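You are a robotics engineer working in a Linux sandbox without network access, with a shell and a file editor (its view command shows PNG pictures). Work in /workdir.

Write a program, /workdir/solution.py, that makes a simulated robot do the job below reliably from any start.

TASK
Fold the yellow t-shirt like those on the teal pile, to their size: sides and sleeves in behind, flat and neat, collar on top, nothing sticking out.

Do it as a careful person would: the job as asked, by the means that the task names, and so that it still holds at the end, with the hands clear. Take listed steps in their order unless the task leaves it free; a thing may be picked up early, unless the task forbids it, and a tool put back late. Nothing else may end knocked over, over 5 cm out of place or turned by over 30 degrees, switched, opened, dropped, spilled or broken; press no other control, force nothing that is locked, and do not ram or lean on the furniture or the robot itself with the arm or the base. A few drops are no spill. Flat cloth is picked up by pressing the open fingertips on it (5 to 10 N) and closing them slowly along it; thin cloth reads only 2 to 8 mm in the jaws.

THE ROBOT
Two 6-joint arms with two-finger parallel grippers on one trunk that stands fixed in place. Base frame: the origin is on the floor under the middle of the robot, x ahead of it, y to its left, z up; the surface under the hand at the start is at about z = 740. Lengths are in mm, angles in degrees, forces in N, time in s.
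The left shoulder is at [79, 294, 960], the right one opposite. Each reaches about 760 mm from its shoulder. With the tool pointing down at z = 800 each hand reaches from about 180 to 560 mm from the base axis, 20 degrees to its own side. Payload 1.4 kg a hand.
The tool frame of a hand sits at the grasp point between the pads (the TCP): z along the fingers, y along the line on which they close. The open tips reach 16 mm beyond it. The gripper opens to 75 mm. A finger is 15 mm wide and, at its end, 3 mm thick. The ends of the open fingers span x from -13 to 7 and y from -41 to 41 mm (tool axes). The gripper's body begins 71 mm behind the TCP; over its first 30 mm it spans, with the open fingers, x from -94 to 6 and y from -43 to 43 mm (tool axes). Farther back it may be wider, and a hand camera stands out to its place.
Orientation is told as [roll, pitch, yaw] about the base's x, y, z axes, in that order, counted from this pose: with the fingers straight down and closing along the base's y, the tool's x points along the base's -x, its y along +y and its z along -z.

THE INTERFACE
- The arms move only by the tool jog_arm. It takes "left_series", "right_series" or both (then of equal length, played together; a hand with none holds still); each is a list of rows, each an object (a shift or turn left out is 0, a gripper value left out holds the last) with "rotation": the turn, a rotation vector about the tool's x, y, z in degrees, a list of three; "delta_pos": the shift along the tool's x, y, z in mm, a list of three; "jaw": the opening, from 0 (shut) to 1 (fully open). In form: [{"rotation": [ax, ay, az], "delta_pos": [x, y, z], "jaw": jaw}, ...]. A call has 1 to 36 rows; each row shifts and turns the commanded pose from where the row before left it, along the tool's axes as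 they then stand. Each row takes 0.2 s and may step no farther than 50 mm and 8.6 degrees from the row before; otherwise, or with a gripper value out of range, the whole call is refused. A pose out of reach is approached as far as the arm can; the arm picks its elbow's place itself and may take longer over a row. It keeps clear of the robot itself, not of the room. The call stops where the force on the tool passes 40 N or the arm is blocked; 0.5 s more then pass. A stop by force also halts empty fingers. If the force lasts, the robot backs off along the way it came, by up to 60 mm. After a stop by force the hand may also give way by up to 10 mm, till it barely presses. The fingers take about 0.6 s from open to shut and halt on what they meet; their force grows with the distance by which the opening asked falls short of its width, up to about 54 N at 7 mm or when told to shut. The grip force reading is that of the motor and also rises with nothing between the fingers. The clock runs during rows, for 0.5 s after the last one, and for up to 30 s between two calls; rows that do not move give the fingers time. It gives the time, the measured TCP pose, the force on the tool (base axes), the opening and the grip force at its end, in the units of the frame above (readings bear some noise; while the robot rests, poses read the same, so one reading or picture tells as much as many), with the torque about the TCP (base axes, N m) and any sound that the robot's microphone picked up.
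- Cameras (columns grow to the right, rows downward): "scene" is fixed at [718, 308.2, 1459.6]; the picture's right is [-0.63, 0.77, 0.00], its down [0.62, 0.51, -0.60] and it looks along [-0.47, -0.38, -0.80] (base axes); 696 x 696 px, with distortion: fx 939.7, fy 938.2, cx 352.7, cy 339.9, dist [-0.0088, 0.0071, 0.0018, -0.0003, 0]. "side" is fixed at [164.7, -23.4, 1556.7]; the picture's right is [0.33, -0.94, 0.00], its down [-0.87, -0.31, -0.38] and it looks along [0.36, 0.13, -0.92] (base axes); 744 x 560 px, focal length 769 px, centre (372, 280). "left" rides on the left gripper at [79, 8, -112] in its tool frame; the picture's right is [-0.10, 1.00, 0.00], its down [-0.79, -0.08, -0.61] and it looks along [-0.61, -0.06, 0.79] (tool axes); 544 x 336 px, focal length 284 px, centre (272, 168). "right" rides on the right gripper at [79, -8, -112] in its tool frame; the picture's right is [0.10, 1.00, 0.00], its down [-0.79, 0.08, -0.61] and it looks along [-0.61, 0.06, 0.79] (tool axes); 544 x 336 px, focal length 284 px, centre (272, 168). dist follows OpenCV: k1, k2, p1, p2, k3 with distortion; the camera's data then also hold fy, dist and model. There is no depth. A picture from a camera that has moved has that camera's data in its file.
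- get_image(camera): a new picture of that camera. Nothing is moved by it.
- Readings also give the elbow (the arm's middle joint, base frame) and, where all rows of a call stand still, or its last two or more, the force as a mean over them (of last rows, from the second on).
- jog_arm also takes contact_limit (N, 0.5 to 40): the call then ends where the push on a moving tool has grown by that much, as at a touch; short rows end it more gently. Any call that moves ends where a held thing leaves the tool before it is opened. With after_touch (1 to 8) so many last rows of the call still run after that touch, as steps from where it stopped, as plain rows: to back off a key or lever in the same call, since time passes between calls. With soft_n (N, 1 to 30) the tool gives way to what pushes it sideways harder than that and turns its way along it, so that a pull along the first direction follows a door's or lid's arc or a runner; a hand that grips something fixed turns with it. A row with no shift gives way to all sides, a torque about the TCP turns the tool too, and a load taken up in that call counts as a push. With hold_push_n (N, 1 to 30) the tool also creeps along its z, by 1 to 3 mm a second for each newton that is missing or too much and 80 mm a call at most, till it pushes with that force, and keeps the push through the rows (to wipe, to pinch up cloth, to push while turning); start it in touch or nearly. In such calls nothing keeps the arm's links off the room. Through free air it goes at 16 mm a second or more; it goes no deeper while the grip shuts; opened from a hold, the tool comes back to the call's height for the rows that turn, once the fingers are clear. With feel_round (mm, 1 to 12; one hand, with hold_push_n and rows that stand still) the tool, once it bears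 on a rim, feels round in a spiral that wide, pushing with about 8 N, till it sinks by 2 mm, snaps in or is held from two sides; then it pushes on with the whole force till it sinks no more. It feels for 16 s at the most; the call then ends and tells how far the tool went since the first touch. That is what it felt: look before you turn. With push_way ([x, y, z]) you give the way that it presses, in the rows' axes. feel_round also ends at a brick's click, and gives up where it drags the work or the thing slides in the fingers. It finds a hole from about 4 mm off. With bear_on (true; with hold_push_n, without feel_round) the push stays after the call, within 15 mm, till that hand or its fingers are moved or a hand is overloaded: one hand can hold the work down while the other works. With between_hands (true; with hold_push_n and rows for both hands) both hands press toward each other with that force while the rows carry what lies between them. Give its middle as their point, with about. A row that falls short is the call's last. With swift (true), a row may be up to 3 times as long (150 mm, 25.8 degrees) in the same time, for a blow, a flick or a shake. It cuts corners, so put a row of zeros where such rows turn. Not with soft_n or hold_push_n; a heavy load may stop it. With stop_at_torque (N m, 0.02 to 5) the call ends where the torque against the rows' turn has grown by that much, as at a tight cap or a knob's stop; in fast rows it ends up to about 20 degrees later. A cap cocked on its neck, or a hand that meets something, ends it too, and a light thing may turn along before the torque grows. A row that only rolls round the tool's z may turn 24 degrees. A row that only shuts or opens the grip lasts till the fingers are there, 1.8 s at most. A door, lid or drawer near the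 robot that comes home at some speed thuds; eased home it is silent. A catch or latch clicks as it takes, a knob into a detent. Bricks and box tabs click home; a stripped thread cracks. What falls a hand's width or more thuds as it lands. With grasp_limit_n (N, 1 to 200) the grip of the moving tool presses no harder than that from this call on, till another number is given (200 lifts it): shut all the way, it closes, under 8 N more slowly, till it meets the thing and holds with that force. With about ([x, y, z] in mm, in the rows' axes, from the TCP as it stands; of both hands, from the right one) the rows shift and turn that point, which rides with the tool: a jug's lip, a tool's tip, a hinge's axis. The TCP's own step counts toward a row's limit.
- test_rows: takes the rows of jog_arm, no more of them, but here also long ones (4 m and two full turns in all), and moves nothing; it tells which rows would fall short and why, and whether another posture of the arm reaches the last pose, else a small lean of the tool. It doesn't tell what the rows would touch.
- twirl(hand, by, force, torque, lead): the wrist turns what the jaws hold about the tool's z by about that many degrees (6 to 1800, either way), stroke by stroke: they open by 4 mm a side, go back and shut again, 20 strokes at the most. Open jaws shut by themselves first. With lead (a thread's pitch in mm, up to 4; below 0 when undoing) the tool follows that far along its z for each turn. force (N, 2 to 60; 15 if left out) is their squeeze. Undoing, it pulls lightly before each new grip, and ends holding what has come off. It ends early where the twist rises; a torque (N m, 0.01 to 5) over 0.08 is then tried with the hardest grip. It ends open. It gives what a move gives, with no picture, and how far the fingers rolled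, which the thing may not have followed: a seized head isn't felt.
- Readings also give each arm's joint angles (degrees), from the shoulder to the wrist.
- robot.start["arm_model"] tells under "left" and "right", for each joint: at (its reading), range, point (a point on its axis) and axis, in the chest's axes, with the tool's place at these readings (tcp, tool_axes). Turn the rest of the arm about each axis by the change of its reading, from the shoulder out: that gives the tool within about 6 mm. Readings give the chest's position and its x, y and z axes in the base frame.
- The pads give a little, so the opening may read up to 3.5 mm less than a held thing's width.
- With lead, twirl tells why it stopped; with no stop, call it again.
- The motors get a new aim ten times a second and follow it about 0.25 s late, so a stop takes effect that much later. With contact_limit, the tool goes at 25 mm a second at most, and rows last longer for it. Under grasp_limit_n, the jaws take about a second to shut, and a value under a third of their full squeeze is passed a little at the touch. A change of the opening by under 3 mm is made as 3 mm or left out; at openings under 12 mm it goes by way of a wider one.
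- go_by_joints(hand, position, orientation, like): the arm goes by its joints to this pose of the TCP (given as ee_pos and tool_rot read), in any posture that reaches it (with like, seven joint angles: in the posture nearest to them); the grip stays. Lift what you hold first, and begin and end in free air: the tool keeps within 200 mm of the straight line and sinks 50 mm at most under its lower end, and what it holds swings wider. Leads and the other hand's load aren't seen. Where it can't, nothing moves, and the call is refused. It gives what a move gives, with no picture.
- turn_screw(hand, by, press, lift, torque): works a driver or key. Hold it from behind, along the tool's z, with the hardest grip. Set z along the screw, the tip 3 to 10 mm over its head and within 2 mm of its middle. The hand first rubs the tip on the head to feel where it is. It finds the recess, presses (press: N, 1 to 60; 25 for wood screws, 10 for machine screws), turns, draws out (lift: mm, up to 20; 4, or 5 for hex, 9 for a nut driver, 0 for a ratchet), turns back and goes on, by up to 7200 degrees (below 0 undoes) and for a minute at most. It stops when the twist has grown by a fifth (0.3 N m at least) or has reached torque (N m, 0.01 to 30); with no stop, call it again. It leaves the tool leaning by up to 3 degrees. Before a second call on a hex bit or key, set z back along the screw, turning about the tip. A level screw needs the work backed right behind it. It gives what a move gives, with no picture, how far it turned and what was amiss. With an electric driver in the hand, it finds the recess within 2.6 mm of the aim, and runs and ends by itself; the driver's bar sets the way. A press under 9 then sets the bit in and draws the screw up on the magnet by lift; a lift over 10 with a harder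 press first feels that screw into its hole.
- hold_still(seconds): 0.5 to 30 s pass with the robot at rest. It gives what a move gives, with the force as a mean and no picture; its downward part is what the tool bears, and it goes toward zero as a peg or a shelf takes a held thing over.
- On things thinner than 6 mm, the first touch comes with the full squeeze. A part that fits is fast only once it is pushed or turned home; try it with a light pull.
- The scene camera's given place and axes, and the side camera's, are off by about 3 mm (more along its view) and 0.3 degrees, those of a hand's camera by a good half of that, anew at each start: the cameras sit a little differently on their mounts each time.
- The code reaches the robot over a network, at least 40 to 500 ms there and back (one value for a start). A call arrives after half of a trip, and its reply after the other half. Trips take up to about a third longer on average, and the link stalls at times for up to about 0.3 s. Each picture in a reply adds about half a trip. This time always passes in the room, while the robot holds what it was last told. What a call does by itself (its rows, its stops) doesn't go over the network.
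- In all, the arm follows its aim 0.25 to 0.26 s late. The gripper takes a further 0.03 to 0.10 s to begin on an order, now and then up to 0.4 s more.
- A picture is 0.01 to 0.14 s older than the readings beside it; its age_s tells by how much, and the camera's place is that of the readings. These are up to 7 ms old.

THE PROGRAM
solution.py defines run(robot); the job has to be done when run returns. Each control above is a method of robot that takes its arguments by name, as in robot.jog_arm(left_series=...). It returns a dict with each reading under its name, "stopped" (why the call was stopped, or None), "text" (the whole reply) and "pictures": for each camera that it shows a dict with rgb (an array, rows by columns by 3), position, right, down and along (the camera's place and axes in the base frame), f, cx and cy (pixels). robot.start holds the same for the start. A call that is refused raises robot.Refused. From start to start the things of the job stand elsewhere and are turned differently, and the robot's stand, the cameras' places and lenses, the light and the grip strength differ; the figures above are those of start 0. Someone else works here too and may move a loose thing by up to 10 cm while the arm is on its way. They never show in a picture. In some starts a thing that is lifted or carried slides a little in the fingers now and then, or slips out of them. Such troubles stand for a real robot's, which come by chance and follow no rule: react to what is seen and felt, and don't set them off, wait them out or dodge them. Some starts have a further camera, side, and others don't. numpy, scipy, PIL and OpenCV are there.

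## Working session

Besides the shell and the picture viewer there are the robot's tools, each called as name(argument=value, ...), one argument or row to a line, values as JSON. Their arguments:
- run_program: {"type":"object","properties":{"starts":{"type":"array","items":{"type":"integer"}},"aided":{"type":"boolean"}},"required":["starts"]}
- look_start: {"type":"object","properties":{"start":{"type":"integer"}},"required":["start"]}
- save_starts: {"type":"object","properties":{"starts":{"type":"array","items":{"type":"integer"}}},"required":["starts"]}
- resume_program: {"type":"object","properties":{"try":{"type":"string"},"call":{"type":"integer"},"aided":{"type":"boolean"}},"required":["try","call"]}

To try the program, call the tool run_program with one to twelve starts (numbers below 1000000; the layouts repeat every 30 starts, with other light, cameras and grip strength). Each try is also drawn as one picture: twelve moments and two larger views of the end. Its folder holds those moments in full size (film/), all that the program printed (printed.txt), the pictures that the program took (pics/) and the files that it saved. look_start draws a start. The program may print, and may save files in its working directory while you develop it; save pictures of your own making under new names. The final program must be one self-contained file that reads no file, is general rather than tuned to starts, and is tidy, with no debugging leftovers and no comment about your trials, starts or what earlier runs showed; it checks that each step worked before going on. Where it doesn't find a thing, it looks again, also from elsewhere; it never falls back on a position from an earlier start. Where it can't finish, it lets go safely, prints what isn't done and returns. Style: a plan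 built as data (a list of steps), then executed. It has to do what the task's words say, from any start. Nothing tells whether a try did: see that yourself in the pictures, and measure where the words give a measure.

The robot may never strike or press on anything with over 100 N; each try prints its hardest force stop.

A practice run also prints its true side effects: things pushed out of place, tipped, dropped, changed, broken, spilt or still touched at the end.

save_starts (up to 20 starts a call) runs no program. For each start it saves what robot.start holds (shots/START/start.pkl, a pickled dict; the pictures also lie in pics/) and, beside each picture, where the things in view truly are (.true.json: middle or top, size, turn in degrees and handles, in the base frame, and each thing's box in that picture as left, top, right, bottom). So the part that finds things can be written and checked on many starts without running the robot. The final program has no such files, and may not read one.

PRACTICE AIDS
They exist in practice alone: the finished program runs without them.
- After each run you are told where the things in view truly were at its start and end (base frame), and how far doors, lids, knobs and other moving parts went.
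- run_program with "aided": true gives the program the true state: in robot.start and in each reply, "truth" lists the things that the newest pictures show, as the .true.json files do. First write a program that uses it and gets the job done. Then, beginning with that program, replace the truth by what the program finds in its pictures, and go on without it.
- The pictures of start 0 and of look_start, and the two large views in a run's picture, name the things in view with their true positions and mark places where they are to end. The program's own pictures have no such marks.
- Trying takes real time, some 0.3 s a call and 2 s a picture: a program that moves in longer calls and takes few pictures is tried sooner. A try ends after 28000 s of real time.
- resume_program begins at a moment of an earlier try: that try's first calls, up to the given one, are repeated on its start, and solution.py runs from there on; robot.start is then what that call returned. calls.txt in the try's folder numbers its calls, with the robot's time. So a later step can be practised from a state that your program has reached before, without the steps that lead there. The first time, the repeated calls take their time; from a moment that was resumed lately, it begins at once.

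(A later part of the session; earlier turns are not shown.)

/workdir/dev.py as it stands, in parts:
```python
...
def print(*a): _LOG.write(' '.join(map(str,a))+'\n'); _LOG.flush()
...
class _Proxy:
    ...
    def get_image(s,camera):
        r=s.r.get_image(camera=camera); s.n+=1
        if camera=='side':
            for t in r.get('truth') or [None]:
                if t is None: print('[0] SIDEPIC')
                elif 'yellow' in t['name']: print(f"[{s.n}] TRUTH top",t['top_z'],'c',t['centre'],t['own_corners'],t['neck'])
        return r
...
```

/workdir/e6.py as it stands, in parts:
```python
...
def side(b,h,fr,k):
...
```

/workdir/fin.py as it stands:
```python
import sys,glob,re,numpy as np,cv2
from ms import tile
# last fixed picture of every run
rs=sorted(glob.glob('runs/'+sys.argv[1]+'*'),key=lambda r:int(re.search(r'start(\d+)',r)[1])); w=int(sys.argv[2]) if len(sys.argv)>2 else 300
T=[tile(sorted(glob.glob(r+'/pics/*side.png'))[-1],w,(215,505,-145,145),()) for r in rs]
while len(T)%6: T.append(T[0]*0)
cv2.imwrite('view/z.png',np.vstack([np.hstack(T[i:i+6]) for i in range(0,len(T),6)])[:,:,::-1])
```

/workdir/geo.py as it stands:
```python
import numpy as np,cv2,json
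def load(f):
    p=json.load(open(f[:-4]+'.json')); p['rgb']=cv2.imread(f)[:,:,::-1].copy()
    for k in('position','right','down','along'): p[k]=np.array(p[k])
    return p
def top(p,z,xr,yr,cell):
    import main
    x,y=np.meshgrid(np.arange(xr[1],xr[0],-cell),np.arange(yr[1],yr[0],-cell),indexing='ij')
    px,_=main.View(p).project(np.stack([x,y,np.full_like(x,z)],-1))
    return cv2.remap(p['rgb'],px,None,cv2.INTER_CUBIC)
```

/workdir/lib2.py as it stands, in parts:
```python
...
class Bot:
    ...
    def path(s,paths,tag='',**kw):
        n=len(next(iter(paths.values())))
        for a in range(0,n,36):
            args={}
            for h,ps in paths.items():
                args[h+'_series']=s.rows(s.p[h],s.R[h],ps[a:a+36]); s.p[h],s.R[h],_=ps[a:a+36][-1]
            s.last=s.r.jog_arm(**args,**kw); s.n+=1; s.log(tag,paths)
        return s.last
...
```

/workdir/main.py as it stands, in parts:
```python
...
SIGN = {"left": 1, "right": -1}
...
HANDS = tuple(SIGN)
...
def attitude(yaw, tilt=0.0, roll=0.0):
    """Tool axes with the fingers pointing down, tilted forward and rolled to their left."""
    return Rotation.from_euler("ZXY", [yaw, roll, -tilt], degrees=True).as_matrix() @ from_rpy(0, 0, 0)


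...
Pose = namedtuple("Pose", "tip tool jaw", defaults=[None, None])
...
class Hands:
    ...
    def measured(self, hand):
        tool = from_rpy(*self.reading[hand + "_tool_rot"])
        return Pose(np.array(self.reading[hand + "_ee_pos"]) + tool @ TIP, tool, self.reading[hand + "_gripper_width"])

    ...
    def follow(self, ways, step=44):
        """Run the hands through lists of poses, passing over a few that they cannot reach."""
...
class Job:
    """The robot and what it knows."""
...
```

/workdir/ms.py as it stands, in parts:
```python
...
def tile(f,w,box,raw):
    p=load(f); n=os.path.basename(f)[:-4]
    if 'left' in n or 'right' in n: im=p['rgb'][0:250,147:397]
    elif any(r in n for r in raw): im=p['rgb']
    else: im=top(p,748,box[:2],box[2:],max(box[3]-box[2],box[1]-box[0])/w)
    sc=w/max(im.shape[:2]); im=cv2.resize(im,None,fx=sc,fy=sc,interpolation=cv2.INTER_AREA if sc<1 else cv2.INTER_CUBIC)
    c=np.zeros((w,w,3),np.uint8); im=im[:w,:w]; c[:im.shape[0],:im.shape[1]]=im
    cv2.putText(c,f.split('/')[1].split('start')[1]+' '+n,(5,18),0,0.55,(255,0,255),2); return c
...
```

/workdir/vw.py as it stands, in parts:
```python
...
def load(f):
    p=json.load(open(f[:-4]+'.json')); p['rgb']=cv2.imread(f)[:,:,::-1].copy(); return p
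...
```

run_program(
  starts=[700398,700429,700460,700491,700522,700553,700584,700615,700646,700677,700708,700739],
)

```text
start 700398: the program ran to its end; ended at 132 s after 83 calls; force stops 0; side effects: none; picture: runs/039_start700398/film.png
truly, at the start (base frame, mm): yellow t-shirt middle [466.0, -55.0, 742.0], its own corners (two of the hem, then the upper outer ends) [[280.0, -229.0, 742.0], [244.0, 70.0, 742.0], [539.0, 185.0, 743.0], [593.0, -272.0, 743.0]], the middle of its top edge [645.0, -34.0, 742.0], 100% lying open; folded teal t-shirt middle [428.0, -516.0, 770.0], turned -89.0 degrees; folded teal t-shirt middle [434.0, -511.0, 750.0], turned -92.0 degrees
truly, at the end (base frame, mm): yellow t-shirt middle [393.0, -1.0, 751.0], its own corners (two of the hem, then the upper outer ends) [[310.0, -30.0, 750.0], [314.0, 39.0, 751.0], [368.0, -29.0, 751.0], [367.0, 57.0, 763.0]], the middle of its top edge [294.0, -7.0, 744.0], 28% lying open; folded teal t-shirt middle [428.0, -516.0, 770.0], turned -89.0 degrees; glazed lid middle [414.0, 445.0, 758.0], turned 0.0 degrees; folded teal t-shirt middle [434.0, -511.0, 750.0], turned -92.0 degrees
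The shirt is folded to about 196 x 183 mm.

start 700429: the program ran to its end; ended at 182 s after 91 calls; force stops 0; side effects: none; picture: runs/039_start700429/film.png
truly, at the start (base frame, mm): yellow t-shirt middle [415.0, 134.0, 742.0], its own corners (two of the hem, then the upper outer ends) [[258.0, -65.0, 742.0], [178.0, 225.0, 742.0], [452.0, 383.0, 743.0], [574.0, -61.0, 743.0]], the middle of its top edge [589.0, 182.0, 742.0], 100% lying open; folded teal t-shirt middle [314.0, -244.0, 770.0], turned -96.0 degrees; folded teal t-shirt middle [320.0, -239.0, 750.0], turned -98.0 degrees
truly, at the end (base frame, mm): yellow t-shirt middle [397.0, -7.0, 751.0], its own corners (two of the hem, then the upper outer ends) [[312.0, -44.0, 755.0], [317.0, 40.0, 749.0], [367.0, -32.0, 745.0], [357.0, 25.0, 750.0]], the middle of its top edge [301.0, -18.0, 744.0], 30% lying open; glazed lid middle [364.0, 645.0, 758.0], turned 0.0 degrees; folded teal t-shirt middle [314.0, -244.0, 770.0], turned -96.0 degrees; folded teal t-shirt middle [320.0, -239.0, 750.0], turned -98.0 degrees; short divider middle [364.0, 825.0, 770.0], turned 0.0 degrees; divider rack middle [364.0, 825.0, 753.0], turned -90.0 degrees; short divider middle [364.0, 857.0, 770.0], turned 0.0 degrees
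The shirt is folded to about 198 x 182 mm.

start 700460: the program ran to its end; ended at 234 s after 104 calls; force stops 0; side effects: none; picture: runs/039_start700460/film.png
truly, at the start (base frame, mm): yellow t-shirt middle [419.0, -42.0, 742.0], its own corners (two of the hem, then the upper outer ends) [[192.0, -156.0, 742.0], [242.0, 141.0, 742.0], [557.0, 168.0, 743.0], [480.0, -286.0, 743.0]], the middle of its top edge [596.0, -72.0, 742.0], 100% lying open; folded teal t-shirt middle [307.0, -435.0, 770.0], turned -91.0 degrees; folded teal t-shirt middle [313.0, -430.0, 750.0], turned -93.0 degrees
truly, at the end (base frame, mm): yellow t-shirt middle [392.0, -2.0, 751.0], its own corners (two of the hem, then the upper outer ends) [[297.0, -35.0, 757.0], [307.0, 39.0, 751.0], [363.0, -46.0, 753.0], [358.0, 39.0, 755.0]], the middle of its top edge [300.0, -4.0, 749.0], 27% lying open; folded teal t-shirt middle [307.0, -435.0, 770.0], turned -91.0 degrees; folded teal t-shirt middle [313.0, -430.0, 750.0], turned -93.0 degrees; glazed lid middle [364.0, 445.0, 758.0], turned 0.0 degrees
The shirt is folded to about 189 x 182 mm.

start 700491: the program ran to its end; ended at 165 s after 79 calls; force stops 0; side effects: none; picture: runs/039_start700491/film.png
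truly, at the start (base frame, mm): yellow t-shirt middle [463.0, -10.0, 742.0], its own corners (two of the hem, then the upper outer ends) [[296.0, -202.0, 742.0], [229.0, 91.0, 742.0], [510.0, 237.0, 743.0], [612.0, -212.0, 743.0]], the middle of its top edge [638.0, 30.0, 742.0], 100% lying open; folded teal t-shirt middle [433.0, -443.0, 770.0], turned -102.0 degrees; folded teal t-shirt middle [437.0, -440.0, 750.0], turned -105.0 degrees; glazed lid middle [414.0, 495.0, 758.0], turned 0.0 degrees
truly, at the end (base frame, mm): yellow t-shirt middle [387.0, 3.0, 751.0], its own corners (two of the hem, then the upper outer ends) [[301.0, -29.0, 753.0], [313.0, 42.0, 751.0], [357.0, -24.0, 747.0], [352.0, 40.0, 753.0]], the middle of its top edge [293.0, 1.0, 745.0], 29% lying open; folded teal t-shirt middle [433.0, -443.0, 770.0], turned -102.0 degrees; glazed lid middle [414.0, 495.0, 758.0], turned 0.0 degrees; folded teal t-shirt middle [437.0, -440.0, 750.0], turned -105.0 degrees; short divider middle [414.0, 675.0, 770.0], turned 0.0 degrees; divider rack middle [414.0, 675.0, 753.0], turned -90.0 degrees; short divider middle [414.0, 707.0, 770.0], turned 0.0 degrees
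The shirt is folded to about 198 x 193 mm.

start 700522: the program ran to its end; ended at 156 s after 87 calls; force stops 0; side effects: none; picture: runs/039_start700522/film.png
truly, at the start (base frame, mm): yellow t-shirt middle [510.0, 91.0, 742.0], its own corners (two of the hem, then the upper outer ends) [[332.0, -91.0, 742.0], [283.0, 206.0, 742.0], [572.0, 334.0, 743.0], [647.0, -120.0, 743.0]], the middle of its top edge [687.0, 120.0, 742.0], 100% lying open; folded teal t-shirt middle [412.0, -283.0, 770.0], turned -84.0 degrees; folded teal t-shirt middle [418.0, -275.0, 750.0], turned -87.0 degrees
truly, at the end (base frame, mm): yellow t-shirt middle [392.0, -4.0, 750.0], its own corners (two of the hem, then the upper outer ends) [[308.0, -46.0, 752.0], [315.0, 50.0, 749.0], [348.0, -28.0, 745.0], [360.0, 24.0, 751.0]], the middle of its top edge [295.0, -11.0, 747.0], 30% lying open; folded teal t-shirt middle [412.0, -283.0, 770.0], turned -84.0 degrees; glazed lid middle [464.0, 595.0, 758.0], turned 0.0 degrees; folded teal t-shirt middle [418.0, -275.0, 750.0], turned -87.0 degrees
The shirt is folded to about 200 x 193 mm.

start 700553: the program ran to its end; ended at 145 s after 79 calls; force stops 0; side effects: none; picture: runs/039_start700553/film.png
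truly, at the start (base frame, mm): yellow t-shirt middle [454.0, -43.0, 742.0], its own corners (two of the hem, then the upper outer ends) [[248.0, -192.0, 742.0], [250.0, 109.0, 742.0], [556.0, 186.0, 743.0], [553.0, -274.0, 743.0]], the middle of its top edge [634.0, -44.0, 742.0], 100% lying open; folded teal t-shirt middle [365.0, -473.0, 770.0], turned -104.0 degrees; folded teal t-shirt middle [369.0, -470.0, 750.0], turned -106.0 degrees
truly, at the end (base frame, mm): yellow t-shirt middle [388.0, 9.0, 750.0], its own corners (two of the hem, then the upper outer ends) [[301.0, -22.0, 753.0], [314.0, 50.0, 749.0], [341.0, -7.0, 745.0], [359.0, 47.0, 752.0]], the middle of its top edge [291.0, -5.0, 750.0], 29% lying open; folded teal t-shirt middle [365.0, -473.0, 770.0], turned -104.0 degrees; folded teal t-shirt middle [369.0, -470.0, 750.0], turned -106.0 degrees; glazed lid middle [414.0, 445.0, 758.0], turned 0.0 degrees; short divider middle [414.0, 625.0, 770.0], turned 0.0 degrees; divider rack middle [414.0, 625.0, 753.0], turned -90.0 degrees
The shirt is folded to about 200 x 195 mm.

start 700584: the program ran to its end; ended at 154 s after 84 calls; force stops 0; side effects: none; picture: runs/039_start700584/film.png
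truly, at the start (base frame, mm): yellow t-shirt middle [421.0, 31.0, 742.0], its own corners (two of the hem, then the upper outer ends) [[186.0, -68.0, 742.0], [256.0, 225.0, 742.0], [572.0, 232.0, 743.0], [466.0, -216.0, 743.0]], the middle of its top edge [596.0, -11.0, 742.0], 100% lying open; folded teal t-shirt middle [399.0, -372.0, 770.0], turned -111.0 degrees; folded teal t-shirt middle [402.0, -370.0, 750.0], turned -113.0 degrees
truly, at the end (base frame, mm): yellow t-shirt middle [392.0, -3.0, 752.0], its own corners (two of the hem, then the upper outer ends) [[305.0, -46.0, 753.0], [306.0, 27.0, 752.0], [362.0, -30.0, 745.0], [361.0, 32.0, 758.0]], the middle of its top edge [299.0, 6.0, 745.0], 28% lying open; glazed lid middle [364.0, 545.0, 758.0], turned 0.0 degrees; folded teal t-shirt middle [399.0, -372.0, 770.0], turned -111.0 degrees; folded teal t-shirt middle [402.0, -370.0, 750.0], turned -113.0 degrees
The shirt is folded to about 196 x 186 mm.

start 700615: the program ran to its end; ended at 148 s after 79 calls; force stops 0; side effects: none; picture: runs/039_start700615/film.png
truly, at the start (base frame, mm): yellow t-shirt middle [410.0, -4.0, 742.0], its own corners (two of the hem, then the upper outer ends) [[182.0, -117.0, 742.0], [234.0, 180.0, 742.0], [549.0, 205.0, 743.0], [469.0, -248.0, 743.0]], the middle of its top edge [587.0, -35.0, 742.0], 100% lying open; folded teal t-shirt middle [364.0, -428.0, 770.0], turned -73.0 degrees; folded teal t-shirt middle [368.0, -418.0, 750.0], turned -75.0 degrees; glazed lid middle [364.0, 495.0, 758.0], turned 0.0 degrees
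truly, at the end (base frame, mm): yellow t-shirt middle [387.0, -4.0, 751.0], its own corners (two of the hem, then the upper outer ends) [[304.0, -40.0, 753.0], [297.0, 38.0, 751.0], [361.0, -51.0, 750.0], [355.0, 25.0, 756.0]], the middle of its top edge [292.0, 6.0, 747.0], 29% lying open; folded teal t-shirt middle [364.0, -428.0, 770.0], turned -73.0 degrees; folded teal t-shirt middle [368.0, -418.0, 750.0], turned -75.0 degrees; glazed lid middle [364.0, 495.0, 758.0], turned 0.0 degrees; short divider middle [364.0, 675.0, 770.0], turned 0.0 degrees; divider rack middle [364.0, 675.0, 753.0], turned -90.0 degrees; short divider middle [364.0, 707.0, 770.0], turned 0.0 degrees
The shirt is folded to about 193 x 186 mm.

start 700646: the program ran to its end; ended at 149 s after 79 calls; force stops 0; side effects: none; picture: runs/039_start700646/film.png
truly, at the start (base frame, mm): yellow t-shirt middle [382.0, 84.0, 742.0], its own corners (two of the hem, then the upper outer ends) [[189.0, -82.0, 742.0], [166.0, 219.0, 742.0], [465.0, 322.0, 743.0], [500.0, -137.0, 743.0]], the middle of its top edge [561.0, 98.0, 742.0], 100% lying open; folded teal t-shirt middle [328.0, -318.0, 770.0], turned -100.0 degrees; folded teal t-shirt middle [333.0, -314.0, 750.0], turned -102.0 degrees
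truly, at the end (base frame, mm): yellow t-shirt middle [386.0, -1.0, 751.0], its own corners (two of the hem, then the upper outer ends) [[312.0, -31.0, 750.0], [312.0, 42.0, 749.0], [348.0, -32.0, 749.0], [344.0, 22.0, 759.0]], the middle of its top edge [289.0, -7.0, 742.0], 29% lying open; glazed lid middle [314.0, 595.0, 758.0], turned 0.0 degrees; folded teal t-shirt middle [328.0, -318.0, 770.0], turned -100.0 degrees; folded teal t-shirt middle [333.0, -314.0, 750.0], turned -102.0 degrees
The shirt is folded to about 198 x 194 mm.

start 700677: the program ran to its end; ended at 167 s after 95 calls; force stops 0; side effects: none; picture: runs/039_start700677/film.png
truly, at the start (base frame, mm): yellow t-shirt middle [451.0, 85.0, 742.0], its own corners (two of the hem, then the upper outer ends) [[233.0, -47.0, 742.0], [260.0, 253.0, 742.0], [572.0, 305.0, 743.0], [531.0, -154.0, 743.0]], the middle of its top edge [630.0, 69.0, 742.0], 100% lying open; folded teal t-shirt middle [459.0, -367.0, 770.0], turned -89.0 degrees; folded teal t-shirt middle [465.0, -362.0, 750.0], turned -92.0 degrees; glazed lid middle [414.0, 595.0, 758.0], turned 0.0 degrees
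truly, at the end (base frame, mm): yellow t-shirt middle [386.0, -4.0, 752.0], its own corners (two of the hem, then the upper outer ends) [[302.0, -47.0, 750.0], [300.0, 34.0, 755.0], [372.0, -42.0, 748.0], [373.0, 36.0, 754.0]], the middle of its top edge [291.0, 9.0, 751.0], 28% lying open; glazed lid middle [414.0, 595.0, 758.0], turned 0.0 degrees; folded teal t-shirt middle [459.0, -367.0, 770.0], turned -89.0 degrees; folded teal t-shirt middle [465.0, -362.0, 750.0], turned -92.0 degrees; short divider middle [414.0, 775.0, 770.0], turned 0.0 degrees; divider rack middle [414.0, 775.0, 753.0], turned -90.0 degrees; short divider middle [414.0, 807.0, 770.0], turned 0.0 degrees
The shirt is folded to about 192 x 183 mm.

start 700708: the program ran to its end; ended at 131 s after 83 calls; force stops 0; side effects: none; picture: runs/039_start700708/film.png
truly, at the start (base frame, mm): yellow t-shirt middle [470.0, 96.0, 742.0], its own corners (two of the hem, then the upper outer ends) [[289.0, -83.0, 742.0], [245.0, 215.0, 742.0], [537.0, 338.0, 743.0], [603.0, -118.0, 743.0]], the middle of its top edge [648.0, 122.0, 742.0], 100% lying open; folded teal t-shirt middle [428.0, -348.0, 770.0], turned -78.0 degrees; folded teal t-shirt middle [432.0, -338.0, 750.0], turned -80.0 degrees; glazed lid middle [414.0, 595.0, 758.0], turned 0.0 degrees
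truly, at the end (base frame, mm): yellow t-shirt middle [392.0, -6.0, 751.0], its own corners (two of the hem, then the upper outer ends) [[306.0, -36.0, 755.0], [307.0, 45.0, 750.0], [362.0, -28.0, 745.0], [360.0, 33.0, 753.0]], the middle of its top edge [295.0, -14.0, 748.0], 30% lying open; folded teal t-shirt middle [428.0, -348.0, 770.0], turned -78.0 degrees; glazed lid middle [414.0, 595.0, 758.0], turned 0.0 degrees; folded teal t-shirt middle [432.0, -338.0, 750.0], turned -80.0 degrees; short divider middle [414.0, 775.0, 770.0], turned 0.0 degrees; divider rack middle [414.0, 775.0, 753.0], turned -90.0 degrees; short divider middle [414.0, 807.0, 770.0], turned 0.0 degrees
The shirt is folded to about 198 x 187 mm.

start 700739: the program ran to its end; ended at 145 s after 87 calls; force stops 0; side effects: none; picture: runs/039_start700739/film.png
truly, at the start (base frame, mm): yellow t-shirt middle [463.0, 146.0, 742.0], its own corners (two of the hem, then the upper outer ends) [[290.0, -41.0, 742.0], [233.0, 255.0, 742.0], [518.0, 391.0, 743.0], [606.0, -61.0, 743.0]], the middle of its top edge [640.0, 180.0, 742.0], 100% lying open; folded teal t-shirt middle [378.0, -245.0, 770.0], turned -85.0 degrees; folded teal t-shirt middle [383.0, -238.0, 750.0], turned -88.0 degrees
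truly, at the end (base frame, mm): yellow t-shirt middle [394.0, 0.0, 751.0], its own corners (two of the hem, then the upper outer ends) [[310.0, -31.0, 750.0], [314.0, 40.0, 750.0], [364.0, -27.0, 747.0], [369.0, 42.0, 754.0]], the middle of its top edge [296.0, -2.0, 743.0], 29% lying open; folded teal t-shirt middle [378.0, -245.0, 770.0], turned -85.0 degrees; folded teal t-shirt middle [383.0, -238.0, 750.0], turned -88.0 degrees
The shirt is folded to about 199 x 181 mm.
```

```bash
cd /workdir && python3 fin.py 039 300; cp view/z.png view/z39.png; python3 - <<'E'
import glob,numpy as np,cv2
from ms import tile
T=[]
for r in ('038_start700274','038_start700336','037_start600806','037_start600837'):
    T.append(tile(sorted(glob.glob('runs/'+r+'/pics/*side.png'))[-1],450,(255,505,-125,125),()))
S=[]
for r in ('038_start700274','038_start700336','037_start600806','037_start600837'):
    S.append(tile(sorted(glob.glob('runs/'+r+'/pics/*scene.png'))[-1],450,(255,505,-125,125),()))
cv2.imwrite('view/zc.png',np.vstack([np.hstack(T),np.hstack(S)])[:,:,::-1])
E
```

```text
(no output)
```

View /workdir/view/z39.png

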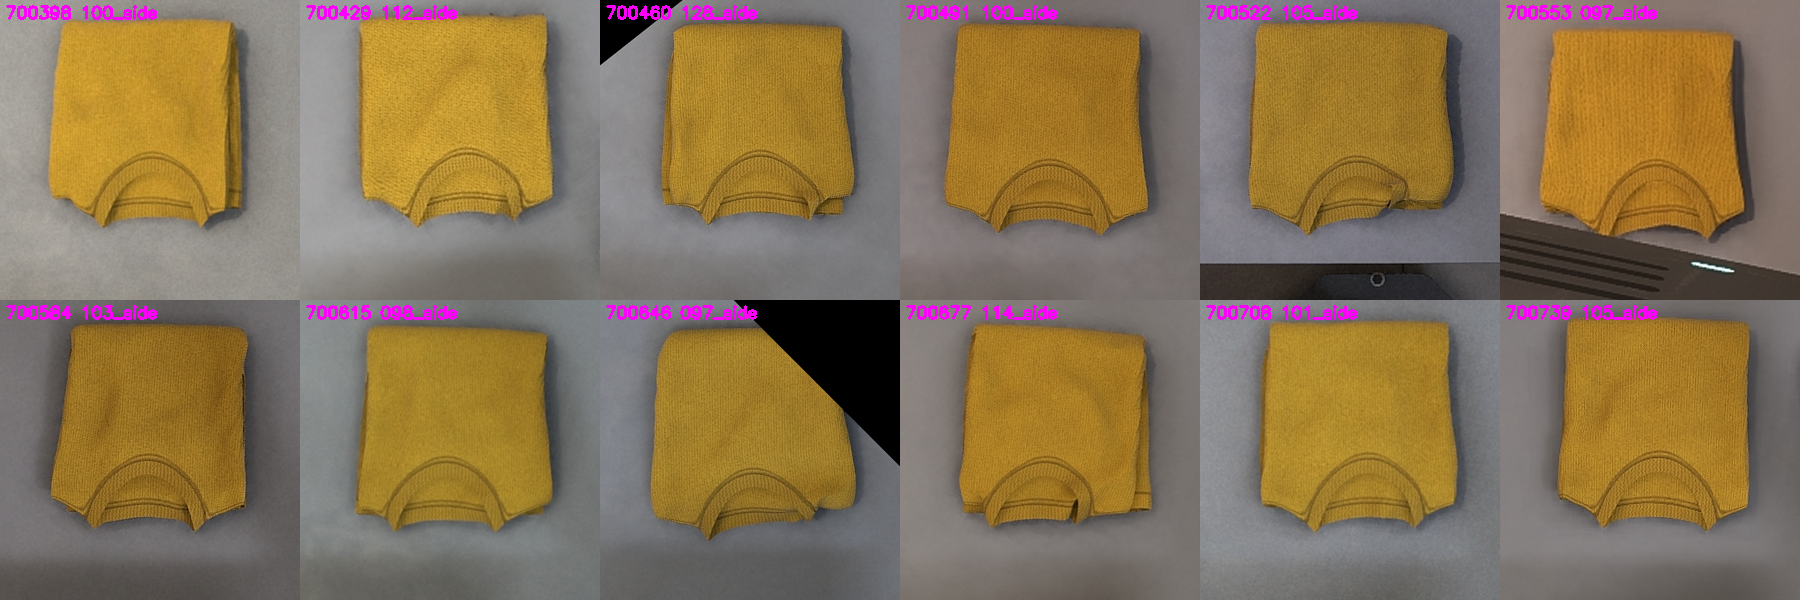

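View /workdir/view/zc.png

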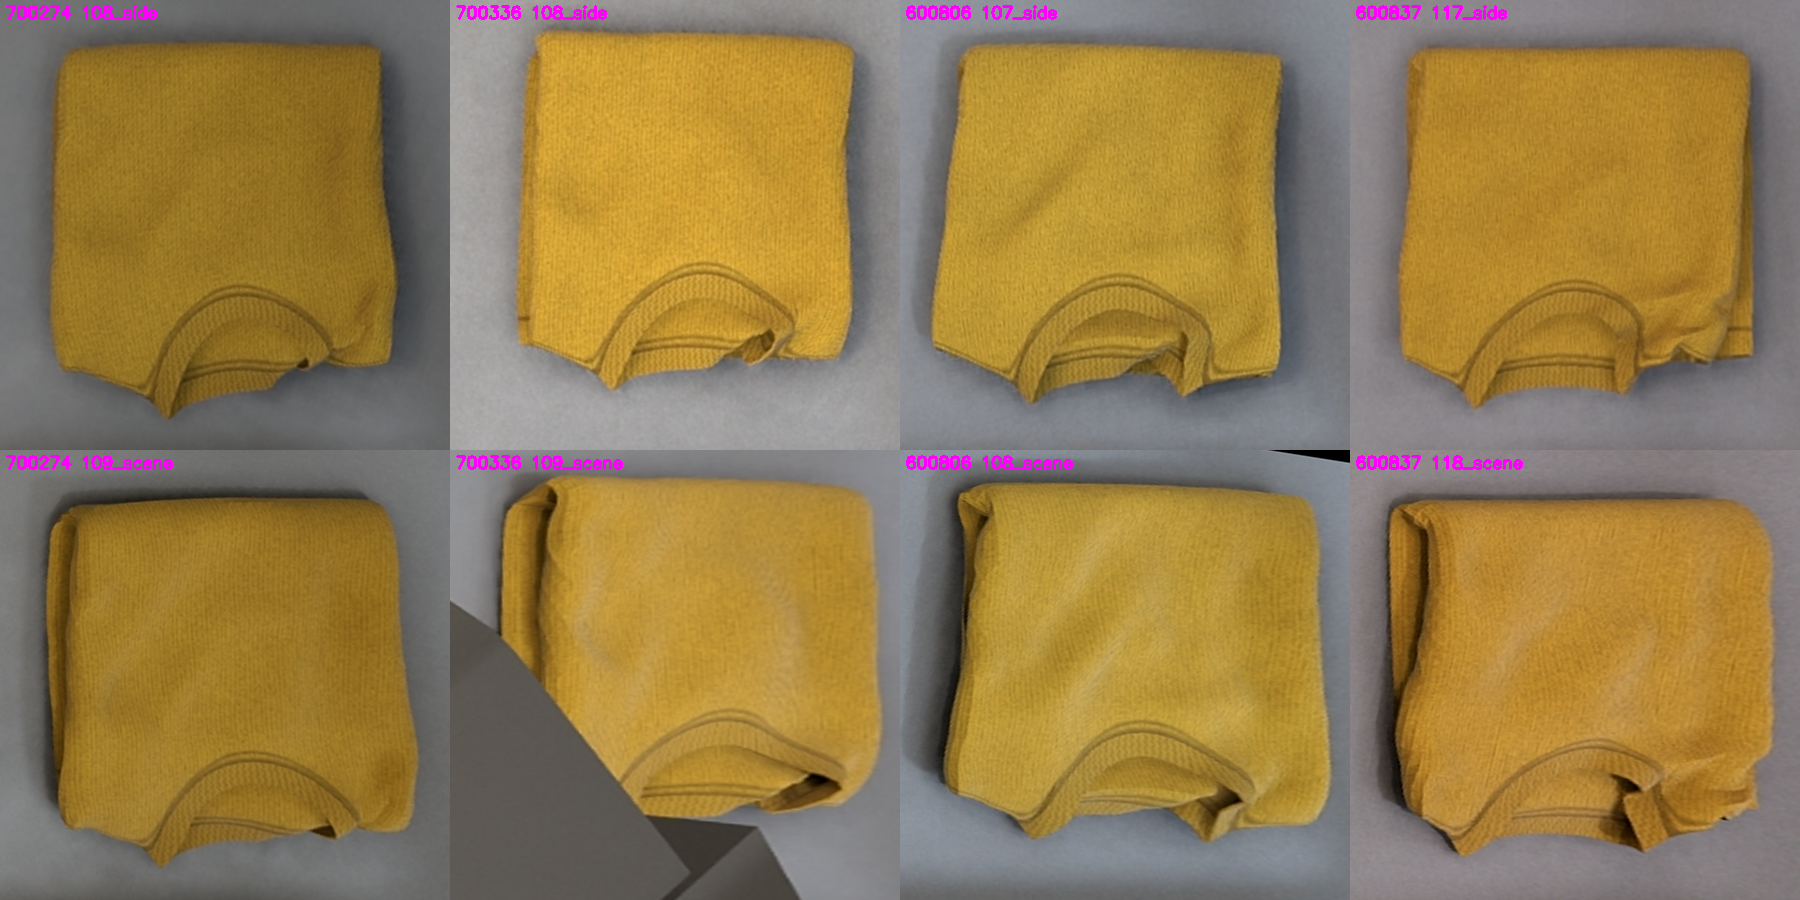

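```bash
cd /workdir && cat ms.py; ls runs/038_start700336/pics | grep png | tr '\n' ' '; echo; ls runs/039_start700522/pics | grep png | tr '\n' ' '; echo; cat dev.py | head -120; cat mk.py
```

```text
import sys,glob,os,numpy as np,cv2
from vw import *
def tile(f,w,box,raw):
    p=load(f); n=os.path.basename(f)[:-4]
    if 'left' in n or 'right' in n: im=p['rgb'][0:250,147:397]
    elif any(r in n for r in raw): im=p['rgb']
    else: im=top(p,748,box[:2],box[2:],max(box[3]-box[2],box[1]-box[0])/w)
    sc=w/max(im.shape[:2]); im=cv2.resize(im,None,fx=sc,fy=sc,interpolation=cv2.INTER_AREA if sc<1 else cv2.INTER_CUBIC)
    c=np.zeros((w,w,3),np.uint8); im=im[:w,:w]; c[:im.shape[0],:im.shape[1]]=im
    cv2.putText(c,f.split('/')[1].split('start')[1]+' '+n,(5,18),0,0.55,(255,0,255),2); return c
if __name__=='__main__':
    import argparse
    a=argparse.ArgumentParser(); a.add_argument('runs'); a.add_argument('-s',nargs='*'); a.add_argument('-l',type=int,default=0); a.add_argument('-i',nargs='*',type=int); a.add_argument('-c',type=int,default=0); a.add_argument('-w',type=int,default=400); a.add_argument('-b',nargs=4,type=int,default=(190,730,-240,300)); a.add_argument('-r',nargs='*',default=())
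    a=a.parse_args(); rows=[]
    for r in sorted(glob.glob('runs/'+a.runs+'*'),key=lambda r:(r.split('_')[0],int(''.join(c for c in r.split('start')[1].split('_')[0] if c.isdigit())))):
        fs=[f for f in sorted(glob.glob(r+'/pics/*.png')) if not os.path.basename(f).startswith('000') and (not a.s or any(s in os.path.basename(f) for s in a.s))]
        if a.i: fs=[fs[i] for i in a.i if -len(fs)<=i<len(fs)]
        rows.append([tile(f,a.w,a.b,a.r) for f in fs[-a.l:]])
    if a.c:
        t=sum(rows,[]); rows=[t[i:i+a.c] for i in range(0,len(t),a.c)]
    n=max(map(len,rows))
    cv2.imwrite('view/z.png',np.vstack([np.hstack(r+[np.zeros((a.w,a.w,3),np.uint8)]*(n-len(r))) for r in rows])[:,:,::-1])
000_left.png 000_right.png 000_scene.png 000_side.png 002_side.png 003_scene.png 005_side.png 012_side.png 013_scene.png 017_side.png 018_right.png 019_left.png 022_right.png 023_left.png 034_side.png 035_scene.png 037_side.png 045_side.png 046_scene.png 050_side.png 051_left.png 052_right.png 055_left.png 056_right.png 067_side.png 068_scene.png 072_side.png 073_left.png 074_right.png 077_left.png 078_right.png 088_side.png 089_scene.png 091_side.png 097_side.png 098_scene.png 100_side.png 108_side.png 109_scene.png 
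000_left.png 000_right.png 000_scene.png 000_side.png 002_side.png 003_scene.png 005_side.png 012_side.png 013_scene.png 017_side.png 018_right.png 019_left.png 022_right.png 023_left.png 033_side.png 034_scene.png 036_side.png 043_side.png 044_scene.png 048_side.png 049_left.png 050_right.png 053_left.png 054_right.png 064_side.png 065_scene.png 069_side.png 070_left.png 071_right.png 074_left.png 075_right.png 085_side.png 086_scene.png 088_side.png 094_side.png 095_scene.png 097_side.png 105_side.png 107_scene.png 


# ---- dev only
import time as _time, pickle as _pickle, sys as _sys, traceback as _tb
_LOG=open('log.txt','w'); VAR={}; K={}
def print(*a): _LOG.write(' '.join(map(str,a))+'\n'); _LOG.flush()
def _r(v,n=0): return np.round(np.asarray(v,float),n).tolist()
class _Proxy:
    def __init__(s,r): s.r=r; s.start=r.start; s.n=0; s.t0=_time.time(); s.Refused=r.Refused; s.job=None; s.rec=[]
    def jog_arm(s,**k):
        r=s.r.jog_arm(**k); s.n+=1; f=_sys._getframe(1)
        while f.f_code.co_name in('follow','move','jog','approach','set_jaws'): f=f.f_back
        for h in HANDS:
            if h+'_series' in k:
                tool=from_rpy(*r[h+'_tool_rot'])
                print(f"[{s.n} {_time.time()-s.t0:.0f}s t={r['time']:.1f}] {f.f_code.co_name}:{f.f_lineno} {h[0]} cmd={_r(_sys._getframe(1).f_locals['ways'][h][-1].tip)} tip={_r(r[h+'_ee_pos']+tool@TIP,1)} rot={_r(r[h+'_tool_rot'])} F={_r(r[h+'_wrist_force'])} w={r[h+'_gripper_width']} g={r[h+'_grip_force']}")
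        for l in r['text'].split('\n'):
            if 'out of reach' in l or 'sound' in l or 'heard' in l: print('  !!',l)
        if r['stopped']: print('  !!',r['stopped'])
        s.rec.append((s.n,f.f_code.co_name,{a:v for a,v in r.items() if a not in('pictures','truth','text')})); _pickle.dump(s.rec,open('rec.pkl','wb'))
        return r
    def get_image(s,camera):
        r=s.r.get_image(camera=camera); s.n+=1
        if camera=='side':
            for t in r.get('truth') or [None]:
                if t is None: print('[0] SIDEPIC')
                elif 'yellow' in t['name']: print(f"[{s.n}] TRUTH top",t['top_z'],'c',t['centre'],t['own_corners'],t['neck'])
        return r
    def __getattr__(s,a): return getattr(s.r,a)
def _wrap(owner,name,after):
    f=getattr(owner,name) if owner else globals()[name]
    def g(*a,**k):
        out=f(*a,**k); after(out,*a,**k); return out
    setattr(owner,name,g) if owner else globals().__setitem__(name,g)
_looks=[0]
def _looked(out,job,*a,**k):
    s=job.shirt; st=(20,120,220,300,350) if 'collar' not in s.folded else (183,138,88,38)
    if K.get('noside'): job.robot.get_image(camera='side')
    print(f'[{job.robot.n}] LOOK',s.folded,_r(s.frame.origin[:2]),round(s.frame.angle,1),'seen %.2f like %.3f'%(s.seen,s.likeness),'L',[int(s.edge('left',x,x)) for x in st],'R',[int(s.edge('right',x,x)) for x in st],'s',round(s.farthest(-1,0)[0]),round(s.farthest(1,0)[0]),'rect',_r(s.size()))
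    _looks[0]+=1
    if _looks[0] in K.get('shove',{}):
        d=np.r_[K['shove'][_looks[0]],0]; s.frame=Frame(s.frame.origin+d,s.frame.angle); s.points=s.points+d; print('SHOVED')
_wrap(Job,'look',_looked)
def _inited(out,job,robot):
    robot.job=job
    if K.get('noside'): job.cameras=['scene']
_wrap(Job,'__init__',_inited)
_wrap(Job,'true_offset',lambda out,job,hand,*a,**k:print(f'[{job.robot.n}] OFFSET',hand,0,_r(out[:2]),'tip',_r(job.hands.measured(hand).tip)))
_wrap(None,'slide',lambda out,job,goal:print('SLID to',_r(goal.origin[:2]),goal.angle))
_wrap(None,'pinch',lambda out,job,g:print('PINCHED',[(h,job.hands.reading[h+'_gripper_width'],job.hands.reading[h+'_grip_force']) for h in g]))
_carry=carry; _n=[0]
def carry(hands,ways,over):
    _n[0]+=1
    if _n[0] in K.get('slip',{}):
        h,part=K['slip'][_n[0]]
        def once(w,step):
            del hands.follow
            hands.follow({a:b[:int(len(b)*part)+1] for a,b in w.items()},step); hands.set_jaws([h],25)
            print('INJECTED'); raise Slipped('injected')
        hands.follow=once
    if _n[0] in K.get('short',{}):
        h,part=K['short'][_n[0]]; p0=ways[h][0].tip; ways[h]=[p._replace(tip=p0+(p.tip-p0)*(part,part,1)) for p in ways[h]]; print('INJECTED short')
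    _carry(hands,ways,over)
_run=run
def run(robot):
    v=VAR.get(round(float(robot.start['pictures']['scene']['position'][0]),1),{}); K.update(v); globals().update({a:b for a,b in v.items() if a.isupper()}); print('VAR',v or None)
    try: _run(_Proxy(robot))
    except Exception: print(_tb.format_exc()); raise
def _surveyed(out,job):
    np.save('teal.npy',job.teal); print('SURVEYED teal',int((job.teal>0).sum()*16/100),'blind',blind_sides(job),'place',_r(work_place(job,'right').origin))
_survey=survey
def _sv(job): _survey(job); _surveyed(None,job)
PLAN[1]=PLAN[1]._replace(act=_sv)
import pickle,sys
def mk(files,V):
    d={round(float(pickle.load(open(f'/workdir/shots/{i}/start.pkl','rb'))['pictures']['scene']['position'][0]),1):v for i,v in V.items()}
    assert len(d)==len(V)
    open('/workdir/solution.py','w').write('\n'.join(open('/workdir/'+f).read() for f in files).replace('VAR={}','VAR=%r'%d))
```

```bash
cd /workdir && cat > cc.py <<'E'
import sys,glob,re,os,numpy as np,cv2
from ms import tile
from vw import load
# per run: before the collar fold, both hand cameras at touch, after the fold, end
rows=[]
for r in sys.argv[1:]:
    r=glob.glob('runs/*start'+r)[-1]
    fs=sorted(glob.glob(r+'/pics/*.png')); n=lambda f:int(os.path.basename(f)[:3])
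    pairs=[(a,b) for a,b in zip(fs,fs[1:]) if 'left' in a and 'right' in b and n(b)==n(a)+1]
    l,ri=pairs[-1]
    side=[f for f in fs if 'side' in f]
    before=[f for f in side if n(f)<n(l)][-2]; after=[f for f in side if n(f)>n(ri)][0]
    w=300
    def hand(f):
        im=load(f)['rgb'][60:260,172:372]; return cv2.resize(im,(w,w),interpolation=cv2.INTER_CUBIC)
    rows.append(np.hstack([tile(before,w,(470,700,-115,115),()),hand(l),hand(ri),tile(after,w,(240,490,-125,125),()),tile(side[-1],w,(255,505,-125,125),())]))
cv2.imwrite('view/z.png',np.vstack(rows)[:,:,::-1])
E
python3 cc.py 700274 700336 600806 700522 700646 700677
```

```text
(no output)
```

View /workdir/view/z.png

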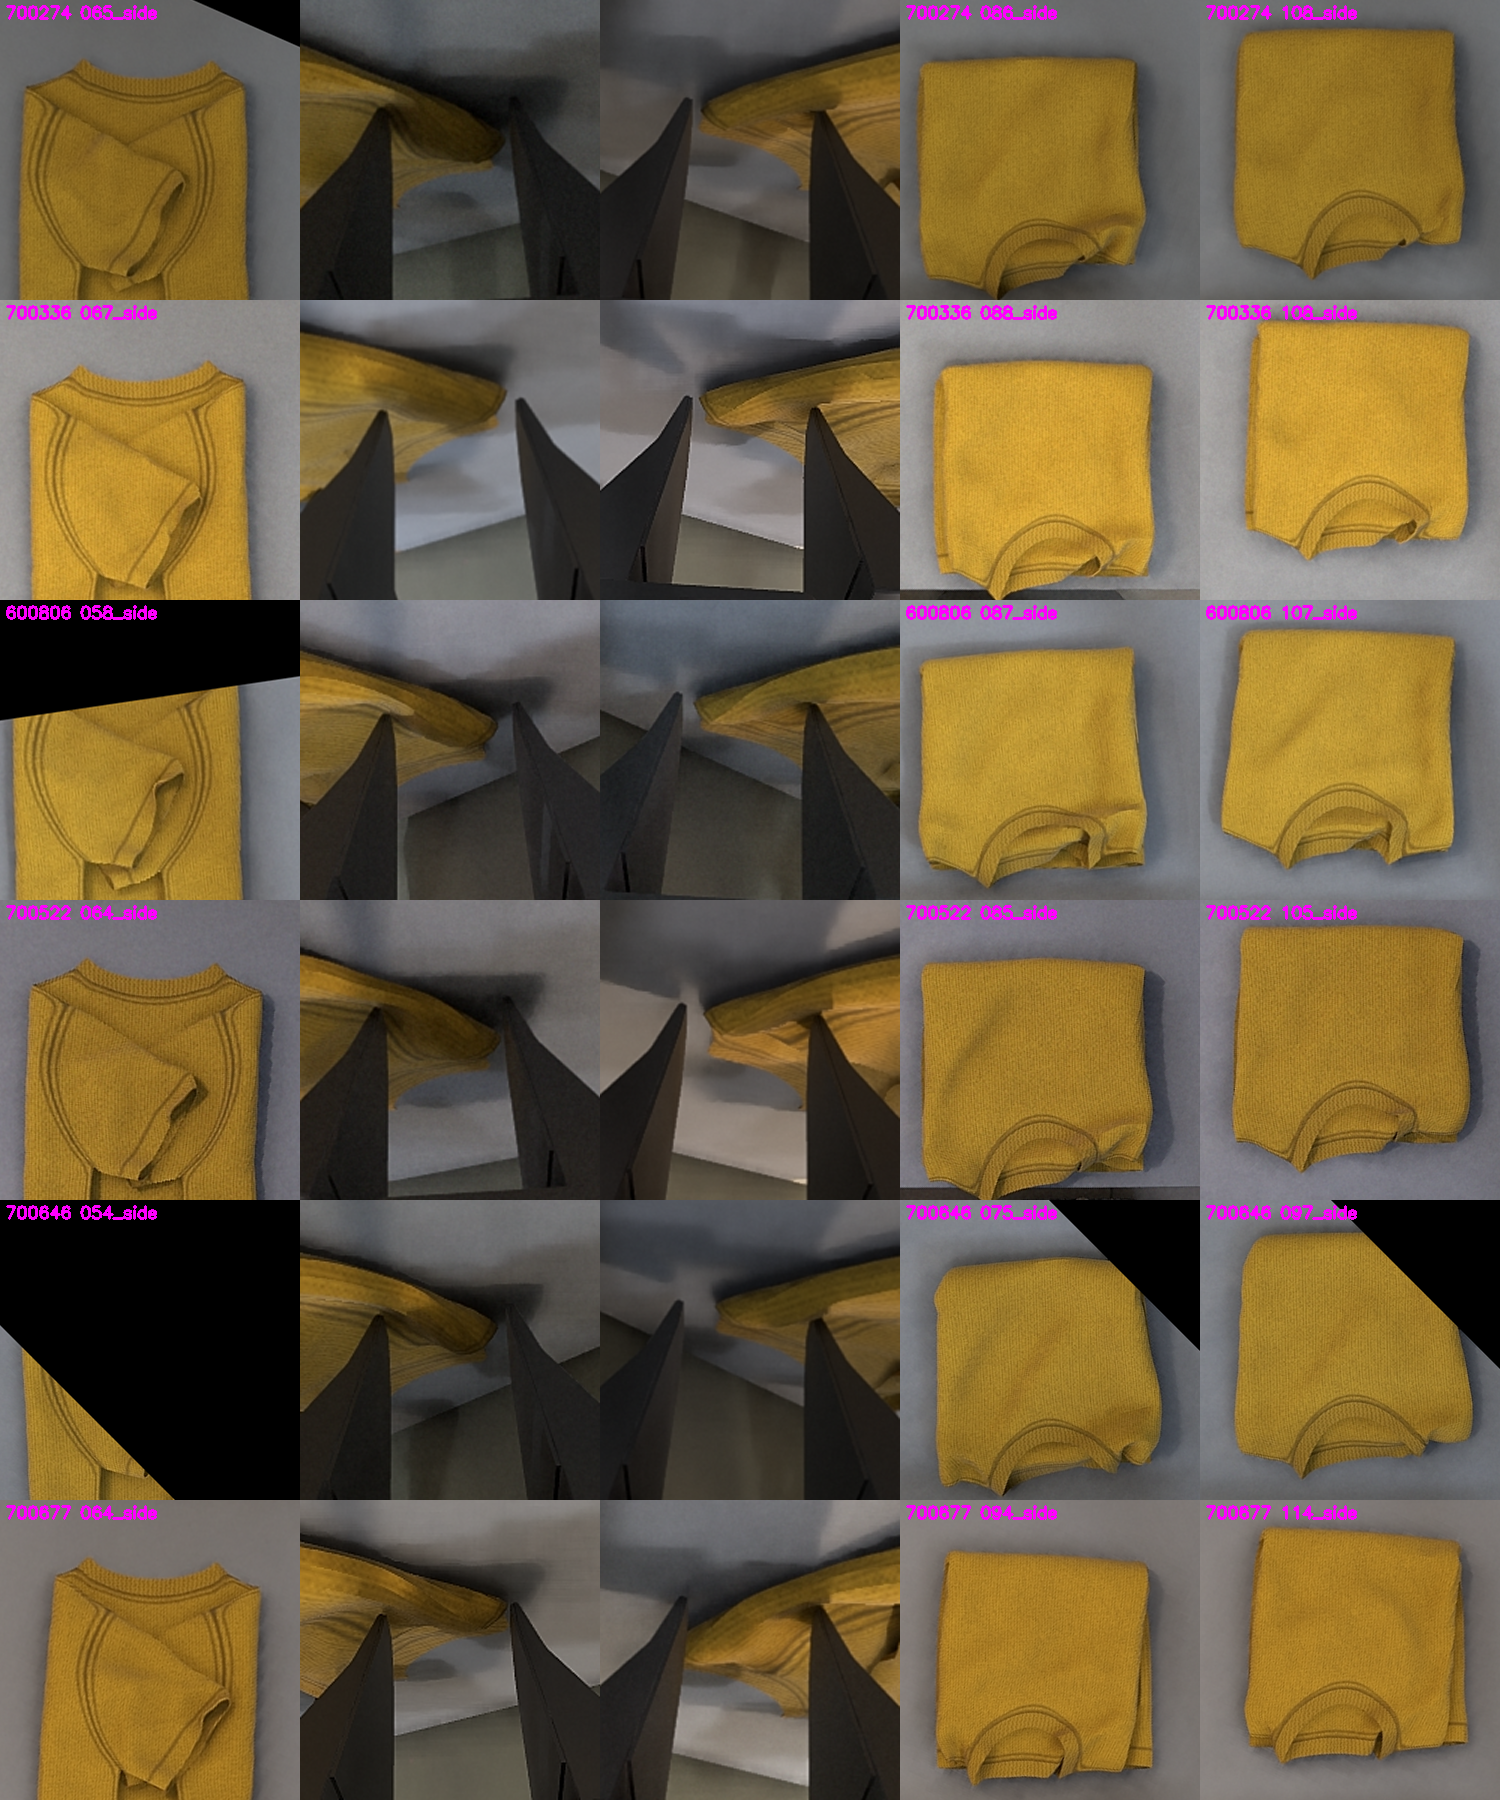

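```bash
cd /workdir && ls -t *.py *.sh | head -50; ls runs | grep -v '^0[0-9][0-9]_start[0-9]*$' | head; grep -l "arm_model" *.py; for r in 038_start700274 038_start700336 037_start600806 039_start700522 039_start700646 039_start700677; do echo $r; ls runs/$r/pics | grep png | tr '\n' ' ' | sed 's/.png//g'; echo; done
```

```text
cc.py
solution.py
main.py
dev.py
hemf.py
t5.py
main_030.py
t4.py
sidereg.py
skew.py
geo.py
t3.py
main_026.py
armbox.py
clr2.py
clr.py
t2.py
st.py
wd.py
main_025.py
both.sh
tops.py
main_021.py
t1.py
fin2.py
rp2.py
rp.py
an2.py
held2.py
an.py
held.py
fin.py
main_017.py
e9.py
sm.py
e8.py
e7.py
reach.py
tv.py
e5.py
lay.py
e6.py
lib2.py
fitk.py
e4.py
lib1.py
e3.py
ms.py
e2.py
mk.py
clr.py
e9.py
fitk.py
kin.py
lib2.py
main.py
main_017.py
main_021.py
main_025.py
main_026.py
main_030.py
reach.py
solution.py
t1.py
038_start700274
000_left 000_right 000_scene 000_side 002_side 003_scene 005_side 012_side 013_scene 017_side 018_right 019_left 022_right 023_left 034_side 035_scene 037_side 044_side 045_scene 049_side 050_left 051_right 054_left 055_right 065_side 066_scene 070_side 071_left 072_right 075_left 076_right 086_side 087_scene 089_side 096_side 097_scene 099_side 108_side 109_scene 
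038_start700336
000_left 000_right 000_scene 000_side 002_side 003_scene 005_side 012_side 013_scene 017_side 018_right 019_left 022_right 023_left 034_side 035_scene 037_side 045_side 046_scene 050_side 051_left 052_right 055_left 056_right 067_side 068_scene 072_side 073_left 074_right 077_left 078_right 088_side 089_scene 091_side 097_side 098_scene 100_side 108_side 109_scene 
037_start600806
000_left 000_right 000_scene 000_side 002_side 003_scene 005_side 012_side 013_scene 017_side 018_right 019_left 022_right 023_left 033_side 034_scene 036_left 042_side 043_left 044_right 047_left 048_right 058_side 059_scene 061_left 066_right 071_side 072_left 073_right 076_left 077_right 087_side 088_scene 090_side 096_side 097_scene 099_side 107_side 108_scene 
039_start700522
000_left 000_right 000_scene 000_side 002_side 003_scene 005_side 012_side 013_scene 017_side 018_right 019_left 022_right 023_left 033_side 034_scene 036_side 043_side 044_scene 048_side 049_left 050_right 053_left 054_right 064_side 065_scene 069_side 070_left 071_right 074_left 075_right 085_side 086_scene 088_side 094_side 095_scene 097_side 105_side 107_scene 
039_start700646
000_left 000_right 000_scene 000_side 002_side 003_scene 005_side 012_side 013_scene 017_side 018_right 019_left 022_right 023_left 033_side 034_scene 038_side 039_left 040_right 043_left 044_right 054_side 055_scene 059_side 060_left 061_right 064_left 065_right 075_side 076_scene 078_side 085_side 086_scene 088_side 097_side 098_scene 
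039_start700677
000_left 000_right 000_scene 000_side 002_side 003_scene 005_side 012_side 013_scene 017_side 018_right 019_left 022_right 023_left 033_side 034_scene 036_side 043_side 044_scene 048_side 049_left 050_right 053_left 054_right 064_side 065_scene 069_side 070_left 071_right 074_left 075_right 079_left 080_right 083_left 084_right 094_side 095_scene 097_side 103_side 104_scene 106_side 114_side 115_scene 
```

```bash
cd /workdir && cat > res.py <<'E'

# ---- dev only: resume from the parked look before the last fold
import pickle as _pk
FILM=False
_run0=run
def run(robot):
    st=dict(robot.start); ref=_pk.load(open('/workdir/shots/0/start.pkl','rb'))
    for k in ('arm_model','chest position'): st.setdefault(k,ref[k])
    st['pictures']={'side':None,'scene':None}
    class P:
        start=st
        def __getattr__(s,a): return getattr(robot,a)
    init=Job.__init__
    def init2(job,r):
        init(job,r); job.surveyed=True; job.hands.parked=True
        job.hands.aim={h: Pose(np.array([270.0, sign * 480, 930]), attitude(sign * 30)) for h, sign in SIGN.items()}
    Job.__init__=init2
    if FILM:
        global carry
        def carry(hands,ways,over):
            for a,b in ((0,4),(4,6),(6,8),(8,10),(10,12),(12,14),(14,17)):
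                hands.follow({h:w[a:b] for h,w in ways.items()},step=30)
                print(b,[np.round(hands.measured(h).tip).tolist() for h in HANDS])
                robot.get_image(camera='right'); robot.get_image(camera='scene'); robot.get_image(camera='side')
    _run0(P())
E
cat main.py res.py | sed 's/^FILM=False/FILM=True/' > solution.py; ls shots | head -3
```

```text
0
1
10
```

resume_program(
  try="038_start700274",
  call=64,
)

```text
start 700274: the program ran to its end; ended at 279 s after 97 calls; force stops 0; side effects: none; picture: runs/040_start700274/film.png
truly, at the start (base frame, mm): yellow t-shirt middle [430.0, 53.0, 742.0], its own corners (two of the hem, then the upper outer ends) [[211.0, -78.0, 742.0], [240.0, 222.0, 742.0], [552.0, 272.0, 743.0], [508.0, -186.0, 743.0]], the middle of its top edge [609.0, 35.0, 742.0], 100% lying open; folded teal t-shirt middle [324.0, -381.0, 770.0], turned -103.0 degrees; folded teal t-shirt middle [328.0, -377.0, 750.0], turned -105.0 degrees
truly, at the end (base frame, mm): yellow t-shirt middle [305.0, -373.0, 780.0], its own corners (two of the hem, then the upper outer ends) [[287.0, -201.0, 759.0], [354.0, -206.0, 756.0], [294.0, -410.0, 828.0], [318.0, -454.0, 785.0]], the middle of its top edge [269.0, -489.0, 752.0], 43% lying open; folded teal t-shirt middle [324.0, -381.0, 770.0], turned -103.0 degrees; folded teal t-shirt middle [328.0, -377.0, 750.0], turned -105.0 degrees; glazed lid middle [364.0, 545.0, 758.0], turned 0.0 degrees
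Could not fold the collar end over: the pinch missed the cloth
Not done: find the shirt; fold the right side in; fold the collar end over; pat the packet flat; have the packet at the teal ones' size and shape
```

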